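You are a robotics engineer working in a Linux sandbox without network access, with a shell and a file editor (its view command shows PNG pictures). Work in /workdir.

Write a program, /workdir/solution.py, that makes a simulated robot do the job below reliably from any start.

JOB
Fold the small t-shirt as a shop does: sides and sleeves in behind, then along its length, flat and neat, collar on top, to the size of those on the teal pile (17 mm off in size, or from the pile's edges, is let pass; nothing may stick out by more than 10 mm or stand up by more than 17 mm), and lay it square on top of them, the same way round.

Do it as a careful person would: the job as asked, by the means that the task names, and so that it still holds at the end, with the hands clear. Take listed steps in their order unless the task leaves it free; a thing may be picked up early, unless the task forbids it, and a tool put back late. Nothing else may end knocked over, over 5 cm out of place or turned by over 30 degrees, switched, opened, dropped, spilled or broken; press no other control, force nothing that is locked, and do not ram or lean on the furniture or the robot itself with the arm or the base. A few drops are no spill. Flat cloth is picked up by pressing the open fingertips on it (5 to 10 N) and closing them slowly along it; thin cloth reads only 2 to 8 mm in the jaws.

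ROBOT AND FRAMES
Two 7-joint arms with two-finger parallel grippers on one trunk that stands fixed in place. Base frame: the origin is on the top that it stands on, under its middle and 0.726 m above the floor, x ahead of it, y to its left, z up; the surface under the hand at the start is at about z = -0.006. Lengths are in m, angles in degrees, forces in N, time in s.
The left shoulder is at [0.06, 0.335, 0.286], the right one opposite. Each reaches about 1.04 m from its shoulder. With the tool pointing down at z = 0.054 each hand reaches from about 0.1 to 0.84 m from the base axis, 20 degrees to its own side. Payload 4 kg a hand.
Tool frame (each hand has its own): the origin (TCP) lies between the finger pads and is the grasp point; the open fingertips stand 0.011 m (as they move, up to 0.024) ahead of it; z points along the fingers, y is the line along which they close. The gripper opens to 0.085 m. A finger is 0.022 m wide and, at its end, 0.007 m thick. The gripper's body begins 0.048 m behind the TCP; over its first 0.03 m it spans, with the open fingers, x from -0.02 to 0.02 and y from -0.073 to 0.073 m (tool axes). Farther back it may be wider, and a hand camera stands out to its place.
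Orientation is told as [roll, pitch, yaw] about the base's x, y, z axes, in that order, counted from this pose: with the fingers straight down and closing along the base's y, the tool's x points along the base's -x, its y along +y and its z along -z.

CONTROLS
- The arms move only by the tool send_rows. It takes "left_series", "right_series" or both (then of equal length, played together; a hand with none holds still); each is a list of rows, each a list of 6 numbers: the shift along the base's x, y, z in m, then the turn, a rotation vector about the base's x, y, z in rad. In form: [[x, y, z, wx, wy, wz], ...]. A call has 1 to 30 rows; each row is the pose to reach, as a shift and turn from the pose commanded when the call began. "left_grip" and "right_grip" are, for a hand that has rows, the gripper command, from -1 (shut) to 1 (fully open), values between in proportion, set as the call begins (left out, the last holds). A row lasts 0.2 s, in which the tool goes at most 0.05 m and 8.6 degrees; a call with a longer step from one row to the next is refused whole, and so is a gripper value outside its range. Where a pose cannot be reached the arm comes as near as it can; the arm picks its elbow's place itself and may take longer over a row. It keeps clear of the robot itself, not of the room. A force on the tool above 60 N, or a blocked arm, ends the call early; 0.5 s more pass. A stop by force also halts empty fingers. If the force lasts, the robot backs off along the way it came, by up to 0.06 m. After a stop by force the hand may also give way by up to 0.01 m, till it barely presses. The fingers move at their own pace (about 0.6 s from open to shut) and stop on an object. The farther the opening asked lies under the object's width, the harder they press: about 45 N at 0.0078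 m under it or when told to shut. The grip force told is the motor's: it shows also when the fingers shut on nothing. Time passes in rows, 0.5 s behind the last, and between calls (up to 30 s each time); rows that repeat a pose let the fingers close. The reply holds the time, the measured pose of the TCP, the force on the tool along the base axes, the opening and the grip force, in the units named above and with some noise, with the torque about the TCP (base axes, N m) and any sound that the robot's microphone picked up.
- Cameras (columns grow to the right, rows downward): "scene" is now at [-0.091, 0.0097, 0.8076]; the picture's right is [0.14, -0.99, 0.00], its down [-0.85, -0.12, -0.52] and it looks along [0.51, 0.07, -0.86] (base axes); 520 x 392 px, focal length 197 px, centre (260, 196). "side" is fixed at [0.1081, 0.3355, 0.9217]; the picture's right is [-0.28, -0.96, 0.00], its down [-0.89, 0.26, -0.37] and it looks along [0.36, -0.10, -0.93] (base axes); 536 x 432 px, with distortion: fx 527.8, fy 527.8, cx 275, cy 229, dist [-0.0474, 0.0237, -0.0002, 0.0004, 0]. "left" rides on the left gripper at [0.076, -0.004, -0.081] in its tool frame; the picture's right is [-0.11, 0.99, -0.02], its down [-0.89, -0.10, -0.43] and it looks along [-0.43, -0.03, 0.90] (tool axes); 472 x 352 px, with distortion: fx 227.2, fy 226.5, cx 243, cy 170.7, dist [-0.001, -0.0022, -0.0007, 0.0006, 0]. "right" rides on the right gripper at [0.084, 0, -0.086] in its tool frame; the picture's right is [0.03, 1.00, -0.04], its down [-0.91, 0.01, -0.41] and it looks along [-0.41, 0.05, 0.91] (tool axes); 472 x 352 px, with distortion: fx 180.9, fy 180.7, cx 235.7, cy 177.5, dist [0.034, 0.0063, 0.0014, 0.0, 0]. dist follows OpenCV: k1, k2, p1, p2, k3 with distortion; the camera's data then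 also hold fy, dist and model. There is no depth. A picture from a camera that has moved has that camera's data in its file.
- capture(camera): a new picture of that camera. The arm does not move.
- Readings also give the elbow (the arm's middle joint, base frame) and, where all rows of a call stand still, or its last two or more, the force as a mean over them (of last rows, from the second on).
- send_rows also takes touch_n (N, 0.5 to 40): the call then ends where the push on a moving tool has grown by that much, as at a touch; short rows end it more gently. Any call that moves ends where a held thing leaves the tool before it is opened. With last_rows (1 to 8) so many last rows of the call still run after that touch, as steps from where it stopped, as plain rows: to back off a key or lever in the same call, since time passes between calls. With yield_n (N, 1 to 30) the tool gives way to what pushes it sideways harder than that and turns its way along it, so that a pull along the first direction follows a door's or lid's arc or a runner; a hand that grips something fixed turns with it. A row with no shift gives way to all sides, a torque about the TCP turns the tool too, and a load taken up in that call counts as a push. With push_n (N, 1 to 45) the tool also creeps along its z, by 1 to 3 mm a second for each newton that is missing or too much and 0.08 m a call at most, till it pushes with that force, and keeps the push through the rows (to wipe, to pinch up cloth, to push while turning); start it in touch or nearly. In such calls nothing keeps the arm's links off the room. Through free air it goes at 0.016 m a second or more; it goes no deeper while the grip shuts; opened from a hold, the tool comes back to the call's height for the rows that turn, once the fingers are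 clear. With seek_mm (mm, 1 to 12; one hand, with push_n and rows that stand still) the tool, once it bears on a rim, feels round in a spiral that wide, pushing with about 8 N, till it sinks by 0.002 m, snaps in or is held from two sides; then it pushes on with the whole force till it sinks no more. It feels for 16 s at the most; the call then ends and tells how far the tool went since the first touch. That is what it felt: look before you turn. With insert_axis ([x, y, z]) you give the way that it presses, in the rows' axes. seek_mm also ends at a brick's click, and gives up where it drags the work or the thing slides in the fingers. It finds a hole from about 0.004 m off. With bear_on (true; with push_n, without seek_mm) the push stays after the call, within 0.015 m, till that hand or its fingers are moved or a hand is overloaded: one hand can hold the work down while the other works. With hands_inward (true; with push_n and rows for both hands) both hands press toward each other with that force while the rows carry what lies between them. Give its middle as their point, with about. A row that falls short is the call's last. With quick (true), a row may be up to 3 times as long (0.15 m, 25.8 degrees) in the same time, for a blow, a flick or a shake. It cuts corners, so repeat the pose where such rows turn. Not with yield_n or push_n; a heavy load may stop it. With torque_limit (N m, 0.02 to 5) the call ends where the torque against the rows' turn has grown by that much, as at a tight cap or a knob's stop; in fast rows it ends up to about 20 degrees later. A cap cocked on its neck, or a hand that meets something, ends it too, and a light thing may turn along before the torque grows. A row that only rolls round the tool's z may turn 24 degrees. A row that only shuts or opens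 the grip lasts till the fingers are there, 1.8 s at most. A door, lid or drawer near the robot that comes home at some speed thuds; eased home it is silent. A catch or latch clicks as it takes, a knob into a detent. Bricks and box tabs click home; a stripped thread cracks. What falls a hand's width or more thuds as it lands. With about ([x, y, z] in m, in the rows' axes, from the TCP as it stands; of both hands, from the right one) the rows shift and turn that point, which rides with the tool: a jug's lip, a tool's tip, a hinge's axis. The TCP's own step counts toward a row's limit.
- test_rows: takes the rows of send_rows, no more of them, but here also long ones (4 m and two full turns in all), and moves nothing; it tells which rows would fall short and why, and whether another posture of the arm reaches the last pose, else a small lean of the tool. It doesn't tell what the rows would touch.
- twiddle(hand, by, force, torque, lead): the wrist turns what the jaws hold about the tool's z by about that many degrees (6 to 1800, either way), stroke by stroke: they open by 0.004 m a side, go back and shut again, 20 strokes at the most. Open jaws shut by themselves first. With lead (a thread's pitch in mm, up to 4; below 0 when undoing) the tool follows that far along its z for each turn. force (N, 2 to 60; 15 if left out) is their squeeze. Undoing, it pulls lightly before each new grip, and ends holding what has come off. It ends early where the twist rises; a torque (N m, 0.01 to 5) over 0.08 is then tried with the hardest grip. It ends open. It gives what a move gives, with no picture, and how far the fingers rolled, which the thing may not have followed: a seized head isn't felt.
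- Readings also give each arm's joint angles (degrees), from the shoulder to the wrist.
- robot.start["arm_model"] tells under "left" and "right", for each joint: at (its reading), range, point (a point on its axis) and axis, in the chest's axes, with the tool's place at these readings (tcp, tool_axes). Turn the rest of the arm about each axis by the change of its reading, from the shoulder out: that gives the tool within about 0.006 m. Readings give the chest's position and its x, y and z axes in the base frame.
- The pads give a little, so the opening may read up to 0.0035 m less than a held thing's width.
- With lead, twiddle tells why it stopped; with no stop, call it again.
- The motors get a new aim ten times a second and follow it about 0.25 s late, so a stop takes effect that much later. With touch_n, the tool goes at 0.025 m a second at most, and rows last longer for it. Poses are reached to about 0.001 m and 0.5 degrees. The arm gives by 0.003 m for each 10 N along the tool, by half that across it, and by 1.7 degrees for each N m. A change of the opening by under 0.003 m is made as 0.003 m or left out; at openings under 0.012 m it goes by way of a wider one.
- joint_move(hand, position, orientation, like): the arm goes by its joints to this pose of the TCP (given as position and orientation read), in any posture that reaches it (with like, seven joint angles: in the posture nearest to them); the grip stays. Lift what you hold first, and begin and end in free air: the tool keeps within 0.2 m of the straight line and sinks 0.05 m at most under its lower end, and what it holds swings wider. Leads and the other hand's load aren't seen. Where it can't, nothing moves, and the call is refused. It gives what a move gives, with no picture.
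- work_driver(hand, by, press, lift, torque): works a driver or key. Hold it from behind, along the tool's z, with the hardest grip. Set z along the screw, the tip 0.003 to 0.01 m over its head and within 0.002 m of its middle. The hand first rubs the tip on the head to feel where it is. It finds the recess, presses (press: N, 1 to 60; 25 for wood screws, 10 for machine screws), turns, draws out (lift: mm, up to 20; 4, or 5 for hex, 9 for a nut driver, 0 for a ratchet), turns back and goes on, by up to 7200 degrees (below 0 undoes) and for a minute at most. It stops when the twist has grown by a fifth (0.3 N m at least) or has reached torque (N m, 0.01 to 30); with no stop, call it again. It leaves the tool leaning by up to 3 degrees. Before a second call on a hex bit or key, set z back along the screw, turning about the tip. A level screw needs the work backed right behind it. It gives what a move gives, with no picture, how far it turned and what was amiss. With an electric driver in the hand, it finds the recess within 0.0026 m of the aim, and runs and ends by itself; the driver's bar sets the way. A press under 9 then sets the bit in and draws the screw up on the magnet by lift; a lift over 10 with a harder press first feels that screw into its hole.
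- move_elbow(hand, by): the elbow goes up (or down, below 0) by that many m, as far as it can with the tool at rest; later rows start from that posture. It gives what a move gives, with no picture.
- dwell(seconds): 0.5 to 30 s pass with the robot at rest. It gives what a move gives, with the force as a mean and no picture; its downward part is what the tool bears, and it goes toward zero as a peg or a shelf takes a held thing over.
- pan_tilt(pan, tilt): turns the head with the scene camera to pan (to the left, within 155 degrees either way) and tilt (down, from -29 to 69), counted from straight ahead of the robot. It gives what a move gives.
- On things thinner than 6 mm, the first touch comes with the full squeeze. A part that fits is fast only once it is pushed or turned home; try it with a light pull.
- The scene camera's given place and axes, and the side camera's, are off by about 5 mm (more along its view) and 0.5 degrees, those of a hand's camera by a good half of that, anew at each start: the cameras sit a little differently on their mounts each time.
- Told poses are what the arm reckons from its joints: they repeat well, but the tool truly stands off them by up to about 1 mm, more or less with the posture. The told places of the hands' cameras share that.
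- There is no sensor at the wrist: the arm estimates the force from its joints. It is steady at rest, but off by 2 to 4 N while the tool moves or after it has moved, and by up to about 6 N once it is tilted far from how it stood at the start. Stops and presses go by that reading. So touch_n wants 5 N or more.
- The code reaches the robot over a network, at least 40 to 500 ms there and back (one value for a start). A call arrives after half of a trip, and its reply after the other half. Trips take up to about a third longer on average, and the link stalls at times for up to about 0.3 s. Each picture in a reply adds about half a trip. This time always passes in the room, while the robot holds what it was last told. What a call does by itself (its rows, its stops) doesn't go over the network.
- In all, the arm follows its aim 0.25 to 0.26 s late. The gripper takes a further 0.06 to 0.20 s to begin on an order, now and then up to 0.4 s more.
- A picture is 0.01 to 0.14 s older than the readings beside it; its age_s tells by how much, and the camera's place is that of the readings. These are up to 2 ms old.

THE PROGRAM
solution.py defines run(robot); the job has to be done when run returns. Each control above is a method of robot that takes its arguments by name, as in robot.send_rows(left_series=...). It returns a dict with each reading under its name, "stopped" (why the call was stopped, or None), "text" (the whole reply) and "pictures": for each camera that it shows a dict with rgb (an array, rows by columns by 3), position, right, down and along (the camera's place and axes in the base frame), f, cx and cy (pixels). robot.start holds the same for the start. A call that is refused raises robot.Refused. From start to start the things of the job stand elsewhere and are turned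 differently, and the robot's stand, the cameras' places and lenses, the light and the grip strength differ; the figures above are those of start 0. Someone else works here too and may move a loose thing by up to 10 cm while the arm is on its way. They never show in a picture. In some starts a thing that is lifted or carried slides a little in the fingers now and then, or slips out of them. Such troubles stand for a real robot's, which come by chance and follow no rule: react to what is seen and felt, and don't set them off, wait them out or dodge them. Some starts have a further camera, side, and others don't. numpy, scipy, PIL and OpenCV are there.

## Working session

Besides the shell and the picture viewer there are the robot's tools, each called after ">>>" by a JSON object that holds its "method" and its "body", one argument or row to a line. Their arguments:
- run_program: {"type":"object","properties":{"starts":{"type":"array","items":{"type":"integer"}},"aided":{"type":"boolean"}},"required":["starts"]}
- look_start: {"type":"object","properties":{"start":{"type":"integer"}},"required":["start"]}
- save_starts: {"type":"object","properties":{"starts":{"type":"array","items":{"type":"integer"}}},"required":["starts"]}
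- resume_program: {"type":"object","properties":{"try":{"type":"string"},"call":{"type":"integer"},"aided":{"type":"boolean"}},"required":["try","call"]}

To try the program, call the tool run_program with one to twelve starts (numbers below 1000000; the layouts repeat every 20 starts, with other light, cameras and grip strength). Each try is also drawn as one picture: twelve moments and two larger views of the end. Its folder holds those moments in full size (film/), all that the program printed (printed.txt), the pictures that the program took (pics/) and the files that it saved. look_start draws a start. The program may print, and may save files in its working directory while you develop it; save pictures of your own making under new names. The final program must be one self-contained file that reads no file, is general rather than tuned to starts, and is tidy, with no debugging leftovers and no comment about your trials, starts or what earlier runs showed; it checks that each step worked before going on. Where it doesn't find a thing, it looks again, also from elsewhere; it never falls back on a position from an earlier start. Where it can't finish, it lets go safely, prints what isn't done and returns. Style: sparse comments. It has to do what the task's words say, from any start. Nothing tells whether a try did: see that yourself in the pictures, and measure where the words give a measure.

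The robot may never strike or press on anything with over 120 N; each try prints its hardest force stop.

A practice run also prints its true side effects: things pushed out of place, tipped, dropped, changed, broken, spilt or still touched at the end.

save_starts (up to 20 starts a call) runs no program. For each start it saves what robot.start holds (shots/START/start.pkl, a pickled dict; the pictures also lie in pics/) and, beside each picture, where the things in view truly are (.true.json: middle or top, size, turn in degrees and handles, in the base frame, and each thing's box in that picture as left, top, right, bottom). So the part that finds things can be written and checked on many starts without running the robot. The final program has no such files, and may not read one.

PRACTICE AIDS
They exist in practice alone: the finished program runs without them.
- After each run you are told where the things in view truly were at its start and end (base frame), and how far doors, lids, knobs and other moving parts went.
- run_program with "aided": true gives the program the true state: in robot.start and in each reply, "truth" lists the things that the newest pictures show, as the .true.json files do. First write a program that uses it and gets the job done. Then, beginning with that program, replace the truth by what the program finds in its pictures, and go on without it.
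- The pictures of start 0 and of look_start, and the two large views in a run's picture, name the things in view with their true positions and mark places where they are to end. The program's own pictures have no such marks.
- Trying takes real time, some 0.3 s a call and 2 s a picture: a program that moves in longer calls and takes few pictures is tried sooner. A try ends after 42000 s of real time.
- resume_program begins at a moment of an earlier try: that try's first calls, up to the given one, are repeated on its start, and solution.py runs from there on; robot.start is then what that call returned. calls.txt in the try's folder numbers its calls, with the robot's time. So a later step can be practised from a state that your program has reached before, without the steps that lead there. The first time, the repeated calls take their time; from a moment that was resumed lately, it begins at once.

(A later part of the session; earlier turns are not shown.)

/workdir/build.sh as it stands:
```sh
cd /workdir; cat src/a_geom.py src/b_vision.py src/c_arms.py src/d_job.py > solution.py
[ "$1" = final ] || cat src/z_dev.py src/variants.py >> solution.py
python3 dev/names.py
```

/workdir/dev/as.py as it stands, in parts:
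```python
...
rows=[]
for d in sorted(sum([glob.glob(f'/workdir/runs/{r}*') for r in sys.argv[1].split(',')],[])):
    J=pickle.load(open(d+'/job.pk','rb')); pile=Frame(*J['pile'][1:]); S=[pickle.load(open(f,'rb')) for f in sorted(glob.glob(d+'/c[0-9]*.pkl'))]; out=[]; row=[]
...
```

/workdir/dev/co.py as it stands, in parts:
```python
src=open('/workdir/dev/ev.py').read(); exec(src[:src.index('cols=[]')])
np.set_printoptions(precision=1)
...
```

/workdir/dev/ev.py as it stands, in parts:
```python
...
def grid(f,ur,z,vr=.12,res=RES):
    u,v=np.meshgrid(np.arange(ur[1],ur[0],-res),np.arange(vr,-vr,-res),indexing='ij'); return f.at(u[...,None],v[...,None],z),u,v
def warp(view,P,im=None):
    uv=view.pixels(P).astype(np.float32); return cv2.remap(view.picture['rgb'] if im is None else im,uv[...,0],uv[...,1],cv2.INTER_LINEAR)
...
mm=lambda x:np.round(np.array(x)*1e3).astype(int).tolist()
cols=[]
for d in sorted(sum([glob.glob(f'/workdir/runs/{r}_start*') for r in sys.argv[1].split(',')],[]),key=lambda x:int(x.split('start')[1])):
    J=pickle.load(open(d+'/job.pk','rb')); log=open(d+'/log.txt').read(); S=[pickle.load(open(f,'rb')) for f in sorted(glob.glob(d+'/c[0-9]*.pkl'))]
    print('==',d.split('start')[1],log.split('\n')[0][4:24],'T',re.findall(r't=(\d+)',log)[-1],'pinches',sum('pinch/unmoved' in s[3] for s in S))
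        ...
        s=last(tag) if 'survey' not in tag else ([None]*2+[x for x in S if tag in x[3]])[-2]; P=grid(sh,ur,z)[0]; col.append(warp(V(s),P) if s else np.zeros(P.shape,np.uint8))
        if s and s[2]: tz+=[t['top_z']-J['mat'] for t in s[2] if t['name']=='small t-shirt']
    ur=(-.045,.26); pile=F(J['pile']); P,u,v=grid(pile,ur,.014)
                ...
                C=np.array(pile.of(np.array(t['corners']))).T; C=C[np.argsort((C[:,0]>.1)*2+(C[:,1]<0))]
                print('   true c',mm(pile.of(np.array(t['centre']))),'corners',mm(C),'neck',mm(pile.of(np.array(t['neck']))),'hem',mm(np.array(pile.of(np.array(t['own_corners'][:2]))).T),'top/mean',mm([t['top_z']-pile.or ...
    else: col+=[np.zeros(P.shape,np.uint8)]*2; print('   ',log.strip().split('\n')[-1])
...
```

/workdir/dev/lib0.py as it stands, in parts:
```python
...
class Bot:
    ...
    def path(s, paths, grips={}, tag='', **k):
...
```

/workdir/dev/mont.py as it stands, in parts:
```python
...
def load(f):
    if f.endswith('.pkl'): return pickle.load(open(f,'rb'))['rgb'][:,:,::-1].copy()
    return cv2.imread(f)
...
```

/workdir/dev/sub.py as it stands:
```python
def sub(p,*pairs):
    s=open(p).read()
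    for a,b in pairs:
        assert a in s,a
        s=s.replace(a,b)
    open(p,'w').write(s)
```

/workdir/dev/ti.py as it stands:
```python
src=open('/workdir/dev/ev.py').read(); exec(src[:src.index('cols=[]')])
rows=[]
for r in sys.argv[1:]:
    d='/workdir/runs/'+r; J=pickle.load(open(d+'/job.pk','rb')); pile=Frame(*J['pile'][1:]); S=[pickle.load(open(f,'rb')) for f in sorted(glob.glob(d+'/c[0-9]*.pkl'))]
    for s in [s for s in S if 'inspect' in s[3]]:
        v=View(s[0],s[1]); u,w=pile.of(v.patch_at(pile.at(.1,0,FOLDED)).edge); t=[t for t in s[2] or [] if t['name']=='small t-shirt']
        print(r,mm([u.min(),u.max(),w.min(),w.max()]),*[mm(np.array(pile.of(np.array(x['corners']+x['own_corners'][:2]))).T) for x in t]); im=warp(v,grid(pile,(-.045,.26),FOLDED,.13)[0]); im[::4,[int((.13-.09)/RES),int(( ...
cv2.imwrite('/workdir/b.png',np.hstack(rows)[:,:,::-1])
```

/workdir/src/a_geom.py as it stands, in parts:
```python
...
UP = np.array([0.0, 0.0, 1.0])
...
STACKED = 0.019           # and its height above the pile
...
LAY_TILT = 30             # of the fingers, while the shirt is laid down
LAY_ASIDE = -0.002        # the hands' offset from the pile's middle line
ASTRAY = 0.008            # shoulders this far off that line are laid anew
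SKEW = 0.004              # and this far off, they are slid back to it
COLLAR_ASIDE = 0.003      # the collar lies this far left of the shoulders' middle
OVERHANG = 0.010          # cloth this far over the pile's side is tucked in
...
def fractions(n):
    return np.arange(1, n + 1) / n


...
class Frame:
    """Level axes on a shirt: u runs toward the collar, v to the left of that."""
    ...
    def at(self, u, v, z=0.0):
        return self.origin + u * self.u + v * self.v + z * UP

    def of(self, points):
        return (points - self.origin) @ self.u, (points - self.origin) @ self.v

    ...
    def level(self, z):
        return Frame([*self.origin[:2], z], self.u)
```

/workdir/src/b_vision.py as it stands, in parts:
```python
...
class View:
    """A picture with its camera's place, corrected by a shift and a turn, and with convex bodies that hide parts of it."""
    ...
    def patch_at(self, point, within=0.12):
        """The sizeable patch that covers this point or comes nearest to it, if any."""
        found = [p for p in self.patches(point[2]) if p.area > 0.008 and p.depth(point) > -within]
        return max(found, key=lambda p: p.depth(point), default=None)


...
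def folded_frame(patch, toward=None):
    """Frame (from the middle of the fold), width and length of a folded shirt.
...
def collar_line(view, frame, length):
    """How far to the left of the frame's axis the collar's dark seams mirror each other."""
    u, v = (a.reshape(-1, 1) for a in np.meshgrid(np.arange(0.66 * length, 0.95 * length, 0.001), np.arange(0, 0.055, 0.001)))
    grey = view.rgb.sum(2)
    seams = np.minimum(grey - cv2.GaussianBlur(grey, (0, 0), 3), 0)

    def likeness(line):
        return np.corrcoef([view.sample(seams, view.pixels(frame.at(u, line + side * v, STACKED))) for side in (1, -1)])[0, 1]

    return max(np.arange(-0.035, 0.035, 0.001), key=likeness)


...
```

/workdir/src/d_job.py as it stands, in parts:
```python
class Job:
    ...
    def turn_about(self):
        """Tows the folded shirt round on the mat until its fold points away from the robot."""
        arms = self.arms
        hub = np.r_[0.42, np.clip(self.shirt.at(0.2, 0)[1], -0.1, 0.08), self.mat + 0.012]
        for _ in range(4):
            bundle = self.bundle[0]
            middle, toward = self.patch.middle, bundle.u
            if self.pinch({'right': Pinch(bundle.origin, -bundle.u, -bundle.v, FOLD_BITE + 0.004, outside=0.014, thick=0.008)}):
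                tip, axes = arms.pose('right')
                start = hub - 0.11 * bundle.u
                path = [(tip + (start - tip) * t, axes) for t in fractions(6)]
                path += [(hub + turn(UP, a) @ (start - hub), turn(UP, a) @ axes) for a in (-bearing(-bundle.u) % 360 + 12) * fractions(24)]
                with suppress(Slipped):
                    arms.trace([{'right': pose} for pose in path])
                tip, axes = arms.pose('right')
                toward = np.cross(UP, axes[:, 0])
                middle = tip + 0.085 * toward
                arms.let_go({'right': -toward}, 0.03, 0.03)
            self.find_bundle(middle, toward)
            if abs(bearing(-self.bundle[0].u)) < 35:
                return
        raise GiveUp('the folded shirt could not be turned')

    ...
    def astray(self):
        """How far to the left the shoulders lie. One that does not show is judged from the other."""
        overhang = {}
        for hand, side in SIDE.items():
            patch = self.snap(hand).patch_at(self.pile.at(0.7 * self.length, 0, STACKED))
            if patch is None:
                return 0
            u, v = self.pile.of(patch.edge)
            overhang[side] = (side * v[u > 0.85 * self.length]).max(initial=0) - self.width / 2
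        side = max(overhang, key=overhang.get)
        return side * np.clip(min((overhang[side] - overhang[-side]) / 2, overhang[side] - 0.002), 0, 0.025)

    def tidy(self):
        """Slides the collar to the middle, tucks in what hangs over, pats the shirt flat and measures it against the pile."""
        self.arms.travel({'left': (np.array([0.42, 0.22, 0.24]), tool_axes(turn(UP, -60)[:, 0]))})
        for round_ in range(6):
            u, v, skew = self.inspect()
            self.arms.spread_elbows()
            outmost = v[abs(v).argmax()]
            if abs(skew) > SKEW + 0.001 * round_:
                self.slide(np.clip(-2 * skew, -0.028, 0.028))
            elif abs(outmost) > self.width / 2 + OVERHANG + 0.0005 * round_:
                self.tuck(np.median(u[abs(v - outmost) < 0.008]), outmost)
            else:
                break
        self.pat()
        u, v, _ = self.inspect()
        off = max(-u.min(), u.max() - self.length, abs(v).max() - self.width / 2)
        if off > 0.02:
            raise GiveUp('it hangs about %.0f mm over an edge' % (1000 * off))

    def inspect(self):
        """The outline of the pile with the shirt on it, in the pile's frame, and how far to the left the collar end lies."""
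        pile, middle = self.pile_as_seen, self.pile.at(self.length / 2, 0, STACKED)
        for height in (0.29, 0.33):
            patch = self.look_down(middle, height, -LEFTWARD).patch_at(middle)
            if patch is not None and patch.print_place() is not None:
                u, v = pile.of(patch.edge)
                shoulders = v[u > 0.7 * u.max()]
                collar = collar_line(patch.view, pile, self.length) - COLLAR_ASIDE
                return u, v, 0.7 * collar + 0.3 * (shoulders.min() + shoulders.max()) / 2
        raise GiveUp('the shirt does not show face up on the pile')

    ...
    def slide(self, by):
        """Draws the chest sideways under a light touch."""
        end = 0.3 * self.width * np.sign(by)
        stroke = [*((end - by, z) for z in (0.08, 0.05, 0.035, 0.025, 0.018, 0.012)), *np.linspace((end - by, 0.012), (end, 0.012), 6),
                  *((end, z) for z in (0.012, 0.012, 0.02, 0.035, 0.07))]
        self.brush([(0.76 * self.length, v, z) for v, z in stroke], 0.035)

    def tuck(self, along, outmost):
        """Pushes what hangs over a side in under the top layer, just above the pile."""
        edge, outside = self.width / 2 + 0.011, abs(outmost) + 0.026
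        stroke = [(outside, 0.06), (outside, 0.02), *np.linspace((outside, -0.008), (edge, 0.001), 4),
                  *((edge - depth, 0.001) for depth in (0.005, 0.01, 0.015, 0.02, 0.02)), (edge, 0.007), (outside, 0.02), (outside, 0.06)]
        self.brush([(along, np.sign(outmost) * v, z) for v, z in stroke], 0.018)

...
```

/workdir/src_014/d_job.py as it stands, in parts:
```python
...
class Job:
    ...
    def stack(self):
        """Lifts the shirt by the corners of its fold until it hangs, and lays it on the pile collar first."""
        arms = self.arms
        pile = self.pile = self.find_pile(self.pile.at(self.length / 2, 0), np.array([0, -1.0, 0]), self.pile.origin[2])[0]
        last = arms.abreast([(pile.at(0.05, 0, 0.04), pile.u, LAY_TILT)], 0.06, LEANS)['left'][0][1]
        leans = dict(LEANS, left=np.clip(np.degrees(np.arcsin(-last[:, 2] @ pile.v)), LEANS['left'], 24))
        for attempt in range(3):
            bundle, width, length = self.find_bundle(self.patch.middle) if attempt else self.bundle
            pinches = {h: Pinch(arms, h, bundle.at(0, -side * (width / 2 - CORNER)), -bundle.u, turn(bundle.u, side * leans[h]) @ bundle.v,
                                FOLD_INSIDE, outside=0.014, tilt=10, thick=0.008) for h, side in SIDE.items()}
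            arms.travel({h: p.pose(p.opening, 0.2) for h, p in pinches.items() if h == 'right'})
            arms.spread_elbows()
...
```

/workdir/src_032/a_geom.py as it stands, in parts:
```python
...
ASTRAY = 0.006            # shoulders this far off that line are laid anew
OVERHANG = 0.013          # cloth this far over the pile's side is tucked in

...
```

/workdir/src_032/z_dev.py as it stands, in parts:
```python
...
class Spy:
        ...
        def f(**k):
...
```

View /workdir/a.png

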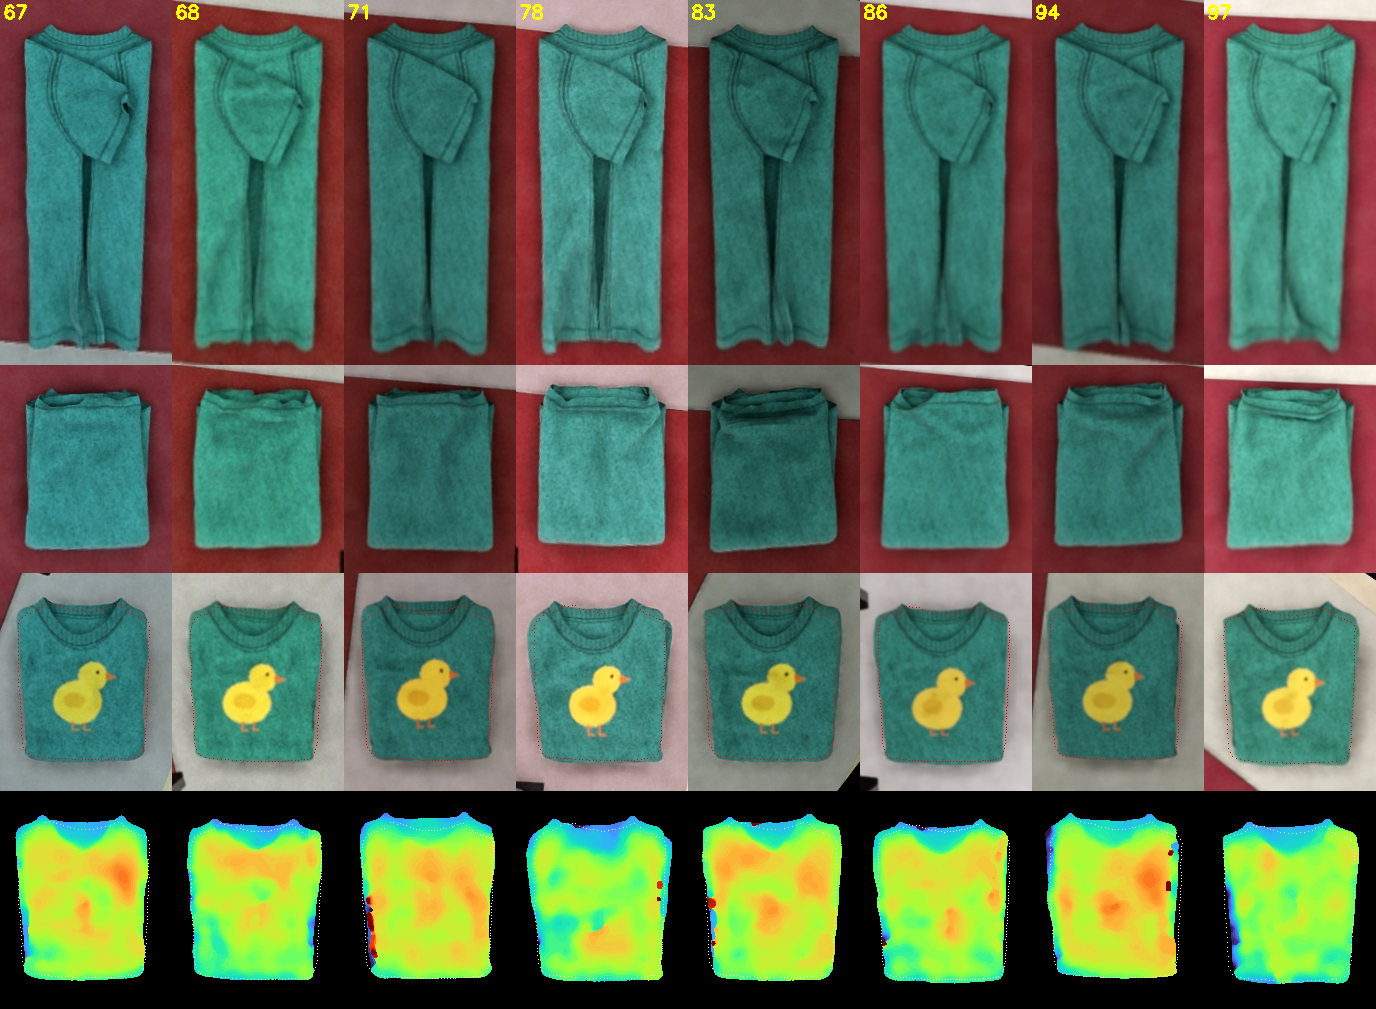

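```bash
cd /workdir && cat > dev/sk.py <<'E'
src=open('/workdir/dev/ev.py').read(); exec(src[:src.index('cols=[]')])
for d in sorted(sum([glob.glob(f'/workdir/runs/{r}*') for r in sys.argv[1].split(',')],[])):
    J=pickle.load(open(d+'/job.pk','rb')); pile=Frame(*J['pile'][1:]); S=[pickle.load(open(f,'rb')) for f in sorted(glob.glob(d+'/c[0-9]*.pkl'))]
    s=[s for s in S if 'stack/find_pile' in s[3]][-1]; V=View(s[0],s[1]); seen=folded_frame(V.patch_at(pile.at(.1,0,-.005)))[0].level(pile.origin[2])
    t=[t for t in s[2] if t['name']=='folded t-shirt']
    out=['seen v',mm([pile.of(seen.at(u,0))[1] for u in (0,.2)]),'true',[mm(pile.of(np.array(x['centre']))[1]) for x in t],'pilecollar',mm(collar_line(V,pile.level(pile.origin[2]-STACKED),J['length']))]
    for s in [s for s in S if 'inspect' in s[3]]:
        V=View(s[0],s[1]); u,v=seen.of(V.patch_at(pile.at(.1,0,STACKED)).edge); m=u>.7*u.max(); t=[t for t in s[2] if t['name']=='small t-shirt'][0]; C=np.array(pile.of(np.array(t['corners']))).T
        out.append('c%d o%d t%d |'%tuple(mm([collar_line(V,seen,J['length']),(v[m].max()+v[m].min())/2,C[C[:,0]>.1,1].mean()])))
    print(d[14:],*out)
E
python3 dev/sk.py 041,032
```

```text
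032_start25 seen v [2, 2] true [-1, -6] pilecollar 3 c-11 o-5 t-9 | c-10 o-3 t-8 |
032_start49 seen v [3, 3] true [1, -5] pilecollar 4 c1 o-3 t2 | c3 o-2 t3 |
032_start52 seen v [3, 3] true [0, -6] pilecollar 4 c-6 o-8 t-6 | c-3 o-7 t-5 |
032_start53 seen v [2, 2] true [0, -6] pilecollar 3 c-16 o-10 t-14 | c-15 o-9 t-12 | c-15 o-8 t-12 |
032_start54 seen v [3, 4] true [0, -5] pilecollar 5 c-12 o-12 t-11 | c-25 o-24 t-23 | c-19 o-20 t-17 |
032_start62 seen v [0, 1] true [-2, -8] pilecollar 1 c4 o-1 t3 | c4 o0 t4 |
032_start79 seen v [4, 4] true [0, -5] pilecollar 5 c1 o-4 t1 | c2 o-4 t2 |
032_start96 seen v [0, 0] true [-2, -8] pilecollar -7 c1 o-3 t-1 | c3 o-2 t-2 |
041_start67 seen v [3, 4] true [1, -5] pilecollar 4 c2 o1 t7 | c3 o2 t5 |
041_start68 seen v [4, 3] true [1, -5] pilecollar 4 c4 o1 t3 | c3 o1 t4 |
041_start71 seen v [3, 4] true [0, -5] pilecollar 5 c-9 o-9 t-6 | c6 o-1 t3 | c4 o-1 t4 |
041_start78 seen v [4, 4] true [1, -5] pilecollar 5 c1 o-2 t1 | c-18 o-19 t-17 | c9 o-7 t-6 | c15 o2 t12 | c5 o-2 t4 | c8 o-1 t7 | c9 o0 t-2 |
041_start83 seen v [5, 4] true [1, -5] pilecollar 5 c-1 o-4 t0 | c1 o-2 t1 | c2 o-2 t2 |
041_start86 seen v [3, 3] true [0, -6] pilecollar 4 c6 o2 t10 | c5 o4 t7 |
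041_start94 seen v [3, 3] true [0, -5] pilecollar 4 c-9 o-5 t-3 | c-7 o3 t5 | c0 o6 t9 | c10 o5 t8 |
041_start97 seen v [1, 1] true [-1, -6] pilecollar -5 c-1 o-3 t1 | c1 o-3 t2 |
```

```bash
cd /workdir && sed -i 's/^for a in .*/for a in ((.66,.95,.055,0,0),(.66,.95,.055,1,0),(.66,.95,.065,1,1),(.66,1.,.065,1,1),(.7,1.,.06,1,0)):/' dev/co.py && python3 dev/co.py
```

```text
(0.66, 0.95, 0.055, 0, 0) med 2.4 sd 2.0 bad [('022_start30', -3), ('041_start94', -7), ('041_start94', -5)] | mix 3.0 4.0 2.1 2.7
(0.66, 0.95, 0.055, 1, 0) med 2.4 sd 2.0 bad [('022_start30', -3), ('041_start94', -7), ('041_start94', -5)] | mix 3.1 4.0 2.1 2.7
(0.66, 0.95, 0.065, 1, 1) med 2.4 sd 2.0 bad [('022_start30', -3), ('041_start94', -7), ('041_start94', -5)] | mix 3.0 4.0 2.1 2.7
(0.66, 1.0, 0.065, 1, 1) med 2.4 sd 2.0 bad [('022_start30', -3), ('041_start94', -5)] | mix 3.1 4.0 2.1 2.5
(0.7, 1.0, 0.06, 1, 0) med 2.3 sd 2.3 bad [('022_start30', -3), ('041_start94', -10), ('041_start94', -7), ('041_start94', -5)] | mix 3.0 4.1 2.0 3.0
```

```bash
cd /workdir && python3 dev/ti.py 041_start94 041_start78 >/dev/null; python3 -c "
import cv2,numpy as np
a=cv2.imread('b.png'); w=186; n=a.shape[1]//w; k=(n+1)//2; a=np.hstack([a,np.zeros((a.shape[0],2*k*w-a.shape[1],3),np.uint8)]); cv2.imwrite('b.png',np.vstack([a[:,:k*w],a[:,k*w:]]))"; grep -n "pile_as_seen\|COLLAR_ASIDE" src/*.py
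```

```text
src/a_geom.py:42:COLLAR_ASIDE = 0.003      # the collar lies this far left of the shoulders' middle
src/d_job.py:291:            pile = self.pile_as_seen = self.find_pile(self.pile.at(self.length / 2, 0), -LEFTWARD, self.pile.origin[2])[0]
src/d_job.py:384:        pile, middle = self.pile_as_seen, self.pile.at(self.length / 2, 0, STACKED)
src/d_job.py:390:                collar = collar_line(patch.view, pile, self.length) - COLLAR_ASIDE
```

View /workdir/b.png

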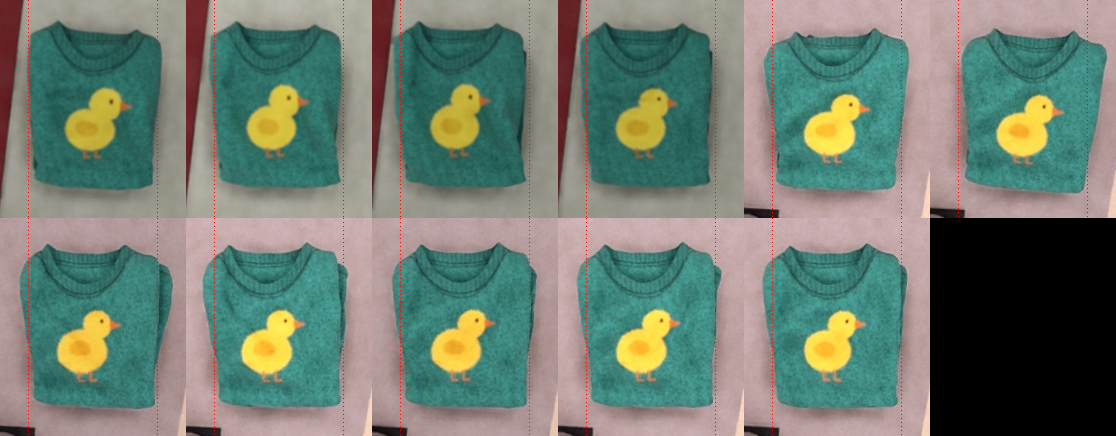

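```bash
cd /workdir && python3 - <<'E'
import sys; sys.path.insert(0,'dev')
from sub import sub
sub('src/a_geom.py',("COLLAR_ASIDE = 0.003      # the collar lies this far left of the shoulders' middle\nOVERHANG = 0.010 ","OVERHANG = 0.013 "),
("SKEW = 0.004 ","SKEW = 0.005 "),("LAY_ASIDE = -0.002 ","LAY_ASIDE = -0.003 "))
sub('src/b_vision.py',("np.arange(0.66 * length, 0.95 * length, 0.001), np.arange(0, 0.055, 0.001)","np.arange(0.66 * length, length, 0.001), np.arange(0, 0.065, 0.001)"))
sub('src/d_job.py',
("pile = self.pile_as_seen = self.find_pile","pile = self.find_pile"),
("""        pile, middle = self.pile_as_seen, self.pile.at(self.length / 2, 0, STACKED)
""","""        middle = self.pile.at(self.length / 2, 0, STACKED)
"""),
("""                u, v = pile.of(patch.edge)
                shoulders = v[u > 0.7 * u.max()]
                collar = collar_line(patch.view, pile, self.length) - COLLAR_ASIDE
                return u, v, 0.7 * collar + 0.3 * (shoulders.min() + shoulders.max()) / 2
""","""                u, v = self.pile.of(patch.edge)
                shoulders = v[u > 0.7 * u.max()]
                return u, v, collar_line(patch.view, self.pile, self.length) / 2 + (shoulders.min() + shoulders.max()) / 4
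"""),
("""        for round_ in range(6):
""","""        for _ in range(4):
"""),
("""            if abs(skew) > SKEW + 0.001 * round_:
                self.slide(np.clip(-2 * skew, -0.028, 0.028))
            elif abs(outmost) > self.width / 2 + OVERHANG + 0.0005 * round_:
""","""            over = abs(outmost) - self.width / 2
            if np.sign(outmost) * skew > SKEW and over > 0.7 * OVERHANG:
                self.slide(np.clip(-1.6 * skew, -0.025, 0.025))
            elif over > OVERHANG:
"""),
("""        edge, outside = self.width / 2 + 0.011, abs(outmost) + 0.026
        stroke = [(outside, 0.06), (outside, 0.02), *np.linspace((outside, -0.008), (edge, 0.001), 4),
                  *((edge - depth, 0.001) for depth in (0.005, 0.01, 0.015, 0.02, 0.02)), (edge, 0.007), (outside, 0.02), (outside, 0.06)]
""","""        edge, outside, depth = self.width / 2 + 0.011, abs(outmost) + 0.026, min(abs(outmost) - self.width / 2 - 0.002, 0.02)
        stroke = [(outside, 0.06), (outside, 0.02), *np.linspace((outside, -0.008), (edge, 0.001), 4),
                  *((edge - depth * t, 0.001) for t in (*fractions(4), 1)), (edge, 0.007), (outside, 0.02), (outside, 0.06)]
"""))
E
sh build.sh; sh dev/all.sh 0 5 2>&1 | tail -2; sed -n '/def tidy/,$p' src/d_job.py
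```

```text
undefined set() unused {'__getattr__', 'sys'}
0 228 5 [-2, -1] [-7, -3] 24 []
5 238 5 [-1, 0] [0, -9] 24 []
    def tidy(self):
        """Slides the collar to the middle, tucks in what hangs over, pats the shirt flat and measures it against the pile."""
        self.arms.travel({'left': (np.array([0.42, 0.22, 0.24]), tool_axes(turn(UP, -60)[:, 0]))})
        for _ in range(4):
            u, v, skew = self.inspect()
            self.arms.spread_elbows()
            outmost = v[abs(v).argmax()]
            over = abs(outmost) - self.width / 2
            if np.sign(outmost) * skew > SKEW and over > 0.7 * OVERHANG:
                self.slide(np.clip(-1.6 * skew, -0.025, 0.025))
            elif over > OVERHANG:
                self.tuck(np.median(u[abs(v - outmost) < 0.008]), outmost)
            else:
                break
        self.pat()
        u, v, _ = self.inspect()
        off = max(-u.min(), u.max() - self.length, abs(v).max() - self.width / 2)
        if off > 0.02:
            raise GiveUp('it hangs about %.0f mm over an edge' % (1000 * off))

    def inspect(self):
        """The outline of the pile with the shirt on it, in the pile's frame, and how far to the left the collar end lies."""
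        middle = self.pile.at(self.length / 2, 0, STACKED)
        for height in (0.29, 0.33):
            patch = self.look_down(middle, height, -LEFTWARD).patch_at(middle)
            if patch is not None and patch.print_place() is not None:
                u, v = self.pile.of(patch.edge)
                shoulders = v[u > 0.7 * u.max()]
                return u, v, collar_line(patch.view, self.pile, self.length) / 2 + (shoulders.min() + shoulders.max()) / 4
        raise GiveUp('the shirt does not show face up on the pile')

    def brush(self, places, opening):
        """Takes the right fingertips through places on the pile, with their narrow faces toward its sides."""
        axes = tool_axes(-self.pile.v)
        self.arms.travel({'right': (self.pile.at(*places[0]), axes)}, {'right': opening})
        self.arms.trace([{'right': (self.pile.at(*place), axes)} for place in places[1:]])

    def slide(self, by):
        """Draws the chest sideways under a light touch."""
        end = 0.3 * self.width * np.sign(by)
        stroke = [*((end - by, z) for z in (0.08, 0.05, 0.035, 0.025, 0.018, 0.012)), *np.linspace((end - by, 0.012), (end, 0.012), 6),
                  *((end, z) for z in (0.012, 0.012, 0.02, 0.035, 0.07))]
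        self.brush([(0.76 * self.length, v, z) for v, z in stroke], 0.035)

    def tuck(self, along, outmost):
        """Pushes what hangs over a side in under the top layer, just above the pile."""
        edge, outside, depth = self.width / 2 + 0.011, abs(outmost) + 0.026, min(abs(outmost) - self.width / 2 - 0.002, 0.02)
        stroke = [(outside, 0.06), (outside, 0.02), *np.linspace((outside, -0.008), (edge, 0.001), 4),
                  *((edge - depth * t, 0.001) for t in (*fractions(4), 1)), (edge, 0.007), (outside, 0.02), (outside, 0.06)]
        self.brush([(along, np.sign(outmost) * v, z) for v, z in stroke], 0.018)

    def pat(self):
        spots = [(u * self.length, v * self.width) for v in (0.11, -0.11, -0.33, 0.33) for u in (0.24, 0.73)]
        self.brush([(*spots[0], 0.08)] + [(*spot, z) for spot in spots for z in (0.06, 0.035, 0.02, 0.009, 0.009, 0.03, 0.06)], 0.05)


def run(robot):
    job = Job(robot)
    try:
        job.work()
    except Exception as trouble:
        print('Not done: %s (%s).' % ('; '.join(job.left_to_do), trouble))
        job.arms.withdraw(job.mat + 0.06)
```

```bash
cd /workdir && sh build.sh final && wc solution.py && grep -n "open(\|truth\|pickle\|say(" solution.py; ls runs/041_start67 | grep -v pkl; ls runs/041_start67/pics | tail -8; ls runs/041_start67/pics | wc -l; tail -8 runs/041_start67/calls.txt | cut -c1-150; cat "$(ls runs/041_start67/pics/*.json | tail -1)"; ls runs/041_start67/film
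```

```text
undefined set() unused set()
 1053  6568 53033 solution.py
calls.txt
film
film.png
job.pk
log.txt
pics
printed.txt
solution.py
start.pk
118_right.json
118_right.png
128_right.json
128_right.png
130_right.json
130_right.png
132_right.json
132_right.png
58
99 218.4 s send_rows
100 221.1 s send_rows
101 222.9 s send_rows
102 223.0 s capture
103 224.2 s send_rows
104 224.3 s capture
105 225.5 s send_rows
106 225.6 s capture
{"position": [0.406, -0.417, 0.2942], "right": [-0.9983, -0.0502, -0.0316], "down": [-0.0552, 0.9809, 0.1863], "along": [0.0216, 0.1877, -0.9819], "f": 196.5, "cx": 240.0, "cy": 183.1, "fy": 196.9, "dist": [0.0251, -0.0075, 0.0007, -0.0012, 0], "model": "radial", "age_s": 0.122}00_0s.png
01_15s.png
02_33s.png
03_50s.png
04_76s.png
05_89s.png
06_110s.png
07_127s.png
08_151s.png
09_170s.png
10_203s.png
11_226s.png
```

```bash
cd /workdir && cat > dev/fin.py <<'E'
import json
src=open('/workdir/dev/ev.py').read(); exec(src[:src.index('cols=[]')])
cols=[]
for d in sorted(sum([glob.glob(f'/workdir/runs/{r}_start*') for r in sys.argv[1].split(',')],[]),key=lambda x:int(x.split('start')[1])):
    P=[dict(json.load(open(f)),file=f[:-4]+'png') for f in sorted(glob.glob(d+'/pics/*_right.json'))]
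    def V(p): return View(dict(p,rgb=cv2.imread(p['file'])[:,:,::-1].copy()))
    last=P[-1]; top=last['position'][2]-.29-STACKED
    same=[p for p in P if np.linalg.norm(np.subtract(p['position'],last['position'])[:2])<.02 and np.dot(p['right'],last['right'])>.95]
    pre=[p for p in same if p['position'][2]<last['position'][2]-.015]; ins=[p for p in same if p not in pre]
    txt=open(d+'/printed.txt').read().strip()
    if not pre: print(d[14:],'NO END',txt[-300:]); continue
    mid=np.r_[last['position'][:2],top]; pp=V(pre[-1]).patch_at(mid-.005*UP); pile,w,l=folded_frame(pp); pile=pile.level(top); a,b=pile.of(pp.edge[::8])
    col=[]
    for p,z in ((pre[-1],-.005),(ins[0],STACKED),(last,STACKED)):
        v=V(p); im=warp(v,grid(pile,(-.04,.26),z,.125,.0013)[0])
        if z>0: im[((.26-a)/.0013).round().astype(int),((.125-b)/.0013).round().astype(int)]=(255,0,0)
        col.append(im)
    fa,fb=pile.of(v.patch_at(pile.at(.1,0,STACKED)).edge)
    print(d[14:],'pile',mm([np.ptp(b),np.ptp(a)]),'end',mm([np.ptp(fb),np.ptp(fa)]),'over fold/collar/l/r',mm([a.min()-fa.min(),fa.max()-a.max(),fb.max()-b.max(),b.min()-fb.min()]),'looks',len(ins),txt[-200:])
    col=np.vstack(col); cv2.putText(col,d.split('start')[1],(3,18),0,.6,(255,255,0),2); cols.append(col)
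cv2.imwrite('/workdir/a.png',np.hstack(cols)[:,:,::-1])
E
cat runs/041_start67/printed.txt | head -5
```

```text
(no output)
```

>>> {"method": "run_program", "body": {
  "starts": [100,101,102,103,104,105,106],
  "aided": false
}}

```text
start 100: the program ran to its end; ended at 226 s after 102 calls; force stops 0; side effects: none; picture: runs/042_start100/film.png
truly, at the start (base frame, m): small t-shirt middle [0.431, 0.106, 0.0], its own corners (two of the hem, then the upper outer ends) [[0.255, -0.119, 0.0], [0.162, 0.201, 0.0], [0.47, 0.38, 0.001], [0.611, -0.104, 0.001]], the middle of its top edge [0.625, 0.163, 0.0], 100% lying open; easter banner middle [0.387, 0.481, 0.067], turned -72.0 degrees; banner block middle [0.379, 0.507, 0.006], turned -72.0 degrees; dark red mat middle [0.438, 0.126, -0.004], turned -85.0 degrees; checked napkin middle [0.544, 0.618, 0.005], its own corners [[0.436, 0.724, -0.005], [0.464, 0.51, -0.005], [0.65, 0.5, -0.005], [0.615, 0.733, -0.005]], 48% lying open; plaster lamb middle [0.25, 0.495, 0.034], turned -160.0 degrees; folded t-shirt middle [0.398, -0.35, 0.024]
truly, at the end (base frame, m): small t-shirt middle [0.398, -0.351, 0.041], its own corners (two of the hem, then the upper outer ends) [[0.491, -0.289, 0.036], [0.503, -0.354, 0.039], [0.429, -0.289, 0.036], [0.451, -0.397, 0.044]], the middle of its top edge [0.51, -0.329, 0.036], 27% lying open; folded t-shirt middle [0.397, -0.349, 0.02]; folded t-shirt middle [0.405, -0.353, 0.003]; dark red mat middle [0.438, 0.126, -0.004], turned -85.0 degrees; easter banner middle [0.387, 0.481, 0.067], turned -72.0 degrees; banner block middle [0.379, 0.507, 0.006], turned -72.0 degrees; plaster lamb middle [0.25, 0.495, 0.034], turned -160.0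 degrees

start 101: the program ran to its end; ended at 242 s after 98 calls; force stops 0; side effects: none; picture: runs/042_start101/film.png
truly, at the start (base frame, m): small t-shirt middle [0.395, 0.033, 0.002], its own corners (two of the hem, then the upper outer ends) [[0.163, -0.134, 0.001], [0.163, 0.199, 0.002], [0.51, 0.285, 0.002], [0.509, -0.22, 0.002]], the middle of its top edge [0.598, 0.033, 0.001], 100% lying open; easter banner middle [0.454, 0.382, 0.068], turned -84.0 degrees; dark red mat middle [0.37, 0.028, -0.003], turned -95.0 degrees; banner block middle [0.452, 0.41, 0.007], turned -84.0 degrees; plaster lamb middle [0.278, 0.435, 0.035], turned 151.0 degrees
truly, at the end (base frame, m): small t-shirt middle [0.271, -0.42, 0.042], its own corners (two of the hem, then the upper outer ends) [[0.374, -0.399, 0.042], [0.372, -0.455, 0.041], [0.302, -0.363, 0.04], [0.311, -0.479, 0.046]], the middle of its top edge [0.383, -0.432, 0.04], 26% lying open; folded t-shirt middle [0.278, -0.418, 0.022]; folded t-shirt middle [0.285, -0.424, 0.004]; easter banner middle [0.454, 0.382, 0.068], turned -84.0 degrees; banner block middle [0.452, 0.41, 0.007], turned -84.0 degrees; dark red mat middle [0.37, 0.028, -0.003], turned -95.0 degrees; plaster lamb middle [0.278, 0.435, 0.035], turned 151.0 degrees; checked napkin middle [0.607, 0.498, 0.007], its own corners [[0.521, 0.622, -0.004], [0.509, 0.407, -0.004], [0.69, 0.363, -0.004], [0.699, 0.598, -0.004]], 48% lying open

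start 102: the program ran to its end; ended at 235 s after 97 calls; force stops 0; side effects: none; picture: runs/042_start102/film.png
truly, at the start (base frame, m): small t-shirt middle [0.423, 0.158, 0.003], its own corners (two of the hem, then the upper outer ends) [[0.218, -0.041, 0.003], [0.169, 0.289, 0.003], [0.499, 0.424, 0.004], [0.573, -0.075, 0.004]], the middle of its top edge [0.623, 0.188, 0.003], 100% lying open; easter banner middle [0.403, 0.506, 0.07], turned -100.0 degrees; banner block middle [0.407, 0.533, 0.009], turned -100.0 degrees; dark red mat middle [0.401, 0.126, -0.001], turned -88.0 degrees; plaster lamb middle [0.281, 0.508, 0.037], turned -136.0 degrees; checked napkin middle [0.584, 0.614, 0.009], its own corners [[0.484, 0.727, -0.002], [0.497, 0.512, -0.002], [0.681, 0.489, -0.002], [0.663, 0.724, -0.002]], 48% lying open; square basket middle [0.329, 0.707, 0.012], turned -81.0 degrees; folded t-shirt middle [0.458, -0.336, 0.027]; folded t-shirt middle [0.46, -0.344, 0.007]
truly, at the end (base frame, m): small t-shirt middle [0.453, -0.336, 0.046], its own corners (two of the hem, then the upper outer ends) [[0.557, -0.36, 0.042], [0.526, -0.418, 0.042], [0.515, -0.304, 0.044], [0.465, -0.407, 0.051]], the middle of its top edge [0.553, -0.389, 0.039], 27% lying open; folded t-shirt middle [0.457, -0.336, 0.025]; folded t-shirt middle [0.46, -0.344, 0.007]; dark red mat middle [0.401, 0.126, -0.001], turned -88.0 degrees; easter banner middle [0.403, 0.506, 0.07], turned -100.0 degrees; plaster lamb middle [0.281, 0.508, 0.037], turned -136.0 degrees; banner block middle [0.407, 0.533, 0.009], turned -100.0 degrees

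start 103: the program ran to its end; ended at 270 s after 104 calls; force stops 0; side effects: none; picture: runs/042_start103/film.png
truly, at the start (base frame, m): small t-shirt middle [0.478, -0.011, -0.002], its own corners (two of the hem, then the upper outer ends) [[0.267, -0.204, -0.003], [0.228, 0.126, -0.002], [0.561, 0.253, -0.001], [0.621, -0.248, -0.001]], the middle of its top edge [0.678, 0.013, -0.007], 100% lying open; easter banner middle [0.479, 0.365, 0.065], turned -94.0 degrees; dark red mat middle [0.394, 0.004, -0.006], turned -87.0 degrees; plaster lamb middle [0.316, 0.375, 0.032], turned -180.0 degrees; banner block middle [0.481, 0.392, 0.004], turned -94.0 degrees; folded t-shirt middle [0.478, -0.464, 0.021]; folded t-shirt middle [0.486, -0.466, 0.001]
truly, at the end (base frame, m): small t-shirt middle [0.47, -0.469, 0.039], its own corners (two of the hem, then the upper outer ends) [[0.537, -0.391, 0.036], [0.582, -0.455, 0.034], [0.485, -0.403, 0.04], [0.539, -0.492, 0.04]], the middle of its top edge [0.564, -0.411, 0.034], 26% lying open; folded t-shirt middle [0.477, -0.465, 0.019]; folded t-shirt middle [0.486, -0.466, 0.001]; easter banner middle [0.479, 0.365, 0.065], turned -94.0 degrees; plaster lamb middle [0.316, 0.375, 0.032], turned -180.0 degrees; banner block middle [0.481, 0.392, 0.004], turned -94.0 degrees; dark red mat middle [0.394, 0.004, -0.006], turned -87.0 degrees; checked napkin middle [0.626, 0.483, 0.003], its own corners [[0.526, 0.597, -0.008], [0.537, 0.382, -0.008], [0.721, 0.357, -0.008], [0.706, 0.592, -0.008]], 48% lying open; square basket middle [0.376, 0.578, 0.007], turned -91.0 degrees

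start 104: the program ran to its end; ended at 211 s after 98 calls; force stops 0; side effects: none; picture: runs/042_start104/film.png
truly, at the start (base frame, m): small t-shirt middle [0.419, 0.006, -0.002], its own corners (two of the hem, then the upper outer ends) [[0.209, -0.186, -0.002], [0.169, 0.144, -0.002], [0.502, 0.271, -0.001], [0.563, -0.23, -0.001]], the middle of its top edge [0.62, 0.031, -0.002], 100% lying open; easter banner middle [0.422, 0.378, 0.065], turned -92.0 degrees; folded t-shirt middle [0.399, -0.413, 0.022]; folded t-shirt middle [0.404, -0.42, 0.002]; banner block middle [0.423, 0.406, 0.004], turned -92.0 degrees; dark red mat middle [0.411, 0.017, -0.006], turned -95.0 degrees; plaster lamb middle [0.295, 0.407, 0.032], turned -168.0 degrees
truly, at the end (base frame, m): small t-shirt middle [0.392, -0.415, 0.04], its own corners (two of the hem, then the upper outer ends) [[0.495, -0.395, 0.037], [0.496, -0.464, 0.036], [0.443, -0.365, 0.039], [0.425, -0.477, 0.043]], the middle of its top edge [0.503, -0.426, 0.034], 26% lying open; folded t-shirt middle [0.398, -0.413, 0.019]; folded t-shirt middle [0.404, -0.42, 0.001]; easter banner middle [0.422, 0.378, 0.065], turned -92.0 degrees; banner block middle [0.423, 0.406, 0.004], turned -92.0 degrees; plaster lamb middle [0.295, 0.407, 0.032], turned -168.0 degrees; dark red mat middle [0.411, 0.017, -0.006], turned -95.0 degrees; checked napkin middle [0.612, 0.486, 0.003], its own corners [[0.521, 0.607, -0.007], [0.516, 0.391, -0.007], [0.698, 0.353, -0.007], [0.7, 0.588, -0.007]], 48% lying open

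start 105: the program ran to its end; ended at 227 s after 101 calls; force stops 1, the hardest at 60 N; side effects: none; picture: runs/042_start105/film.png
truly, at the start (base frame, m): small t-shirt middle [0.424, 0.062, 0.004], its own corners (two of the hem, then the upper outer ends) [[0.203, -0.119, 0.003], [0.183, 0.214, 0.004], [0.523, 0.321, 0.004], [0.554, -0.183, 0.004]], the middle of its top edge [0.626, 0.074, 0.003], 100% lying open; dark red mat middle [0.42, 0.036, -0.001], turned -94.0 degrees; easter banner middle [0.461, 0.403, 0.07], turned -87.0 degrees; banner block middle [0.46, 0.431, 0.009], turned -87.0 degrees; folded t-shirt middle [0.391, -0.432, 0.027]; folded t-shirt middle [0.397, -0.427, 0.007]; plaster lamb middle [0.292, 0.433, 0.037], turned 169.0 degrees; checked napkin middle [0.615, 0.5, 0.009], its own corners [[0.526, 0.623, -0.002], [0.517, 0.407, -0.002], [0.699, 0.366, -0.002], [0.704, 0.601, -0.002]], 48% lying open
truly, at the end (base frame, m): small t-shirt middle [0.388, -0.446, 0.043], its own corners (two of the hem, then the upper outer ends) [[0.345, -0.347, 0.041], [0.439, -0.345, 0.04], [0.337, -0.4, 0.043], [0.444, -0.403, 0.045]], the middle of its top edge [0.397, -0.332, 0.039], 27% lying open; folded t-shirt middle [0.391, -0.435, 0.023]; folded t-shirt middle [0.397, -0.427, 0.006]; easter banner middle [0.461, 0.403, 0.07], turned -87.0 degrees; dark red mat middle [0.42, 0.036, -0.001], turned -94.0 degrees; banner block middle [0.46, 0.431, 0.009], turned -87.0 degrees; plaster lamb middle [0.292, 0.433, 0.037], turned 169.0 degrees; checked napkin middle [0.615, 0.5, 0.009], its own corners [[0.526, 0.623, -0.002], [0.517, 0.407, -0.002], [0.699, 0.366, -0.002], [0.704, 0.601, -0.002]], 48%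 lying open

start 106: the program ran to its end; ended at 206 s after 100 calls; force stops 0; side effects: none; picture: runs/042_start106/film.png
truly, at the start (base frame, m): small t-shirt middle [0.434, -0.099, -0.001], its own corners (two of the hem, then the upper outer ends) [[0.208, -0.273, -0.002], [0.196, 0.059, -0.001], [0.539, 0.157, -0.001], [0.557, -0.347, -0.001]], the middle of its top edge [0.636, -0.092, -0.002], 100% lying open; easter banner middle [0.476, 0.307, 0.066], turned -91.0 degrees; banner block middle [0.477, 0.335, 0.005], turned -91.0 degrees; dark red mat middle [0.412, -0.078, -0.005], turned -93.0 degrees; plaster lamb middle [0.309, 0.318, 0.033], turned -167.0 degrees; folded t-shirt middle [0.315, -0.518, 0.022]; folded t-shirt middle [0.321, -0.524, 0.002]; checked napkin middle [0.629, 0.393, 0.004], its own corners [[0.542, 0.517, -0.007], [0.531, 0.301, -0.007], [0.712, 0.258, -0.007], [0.72, 0.493, -0.007]], 48% lying open
truly, at the end (base frame, m): small t-shirt middle [0.309, -0.519, 0.038], its own corners (two of the hem, then the upper outer ends) [[0.416, -0.472, 0.034], [0.412, -0.552, 0.033], [0.346, -0.459, 0.037], [0.339, -0.575, 0.046]], the middle of its top edge [0.421, -0.526, 0.035], 26% lying open; folded t-shirt middle [0.313, -0.518, 0.018]; easter banner middle [0.476, 0.307, 0.066], turned -91.0 degrees; folded t-shirt middle [0.32, -0.524, 0.001]; banner block middle [0.477, 0.335, 0.005], turned -91.0 degrees; plaster lamb middle [0.309, 0.318, 0.033], turned -167.0 degrees; checked napkin middle [0.629, 0.393, 0.004], its own corners [[0.542, 0.517, -0.007], [0.531, 0.301, -0.007], [0.712, 0.258, -0.007], [0.72, 0.493, -0.007]], 48% lying open; square basket middle [0.387, 0.508, 0.008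], turned -80.0 degrees; dark red mat middle [0.412, -0.078, -0.005], turned -93.0 degrees
```

```bash
cd /workdir && python3 dev/fin.py 042
```

```text
042_start100 pile [186, 221] end [189, 235] over fold/collar/l/r [-4, 18, -5, 9] looks 3 
042_start101 pile [188, 224] end [193, 232] over fold/collar/l/r [3, 5, -1, 5] looks 2 
042_start102 pile [188, 224] end [197, 238] over fold/collar/l/r [1, 13, 3, 6] looks 2 
042_start103 pile [183, 217] end [189, 220] over fold/collar/l/r [3, 1, 3, 3] looks 3 
042_start104 pile [181, 215] end [184, 224] over fold/collar/l/r [2, 7, -2, 6] looks 2 
042_start105 pile [184, 219] end [197, 235] over fold/collar/l/r [12, 4, 9, 4] looks 3 
042_start106 pile [184, 218] end [185, 228] over fold/collar/l/r [1, 9, 0, 2] looks 2 
```

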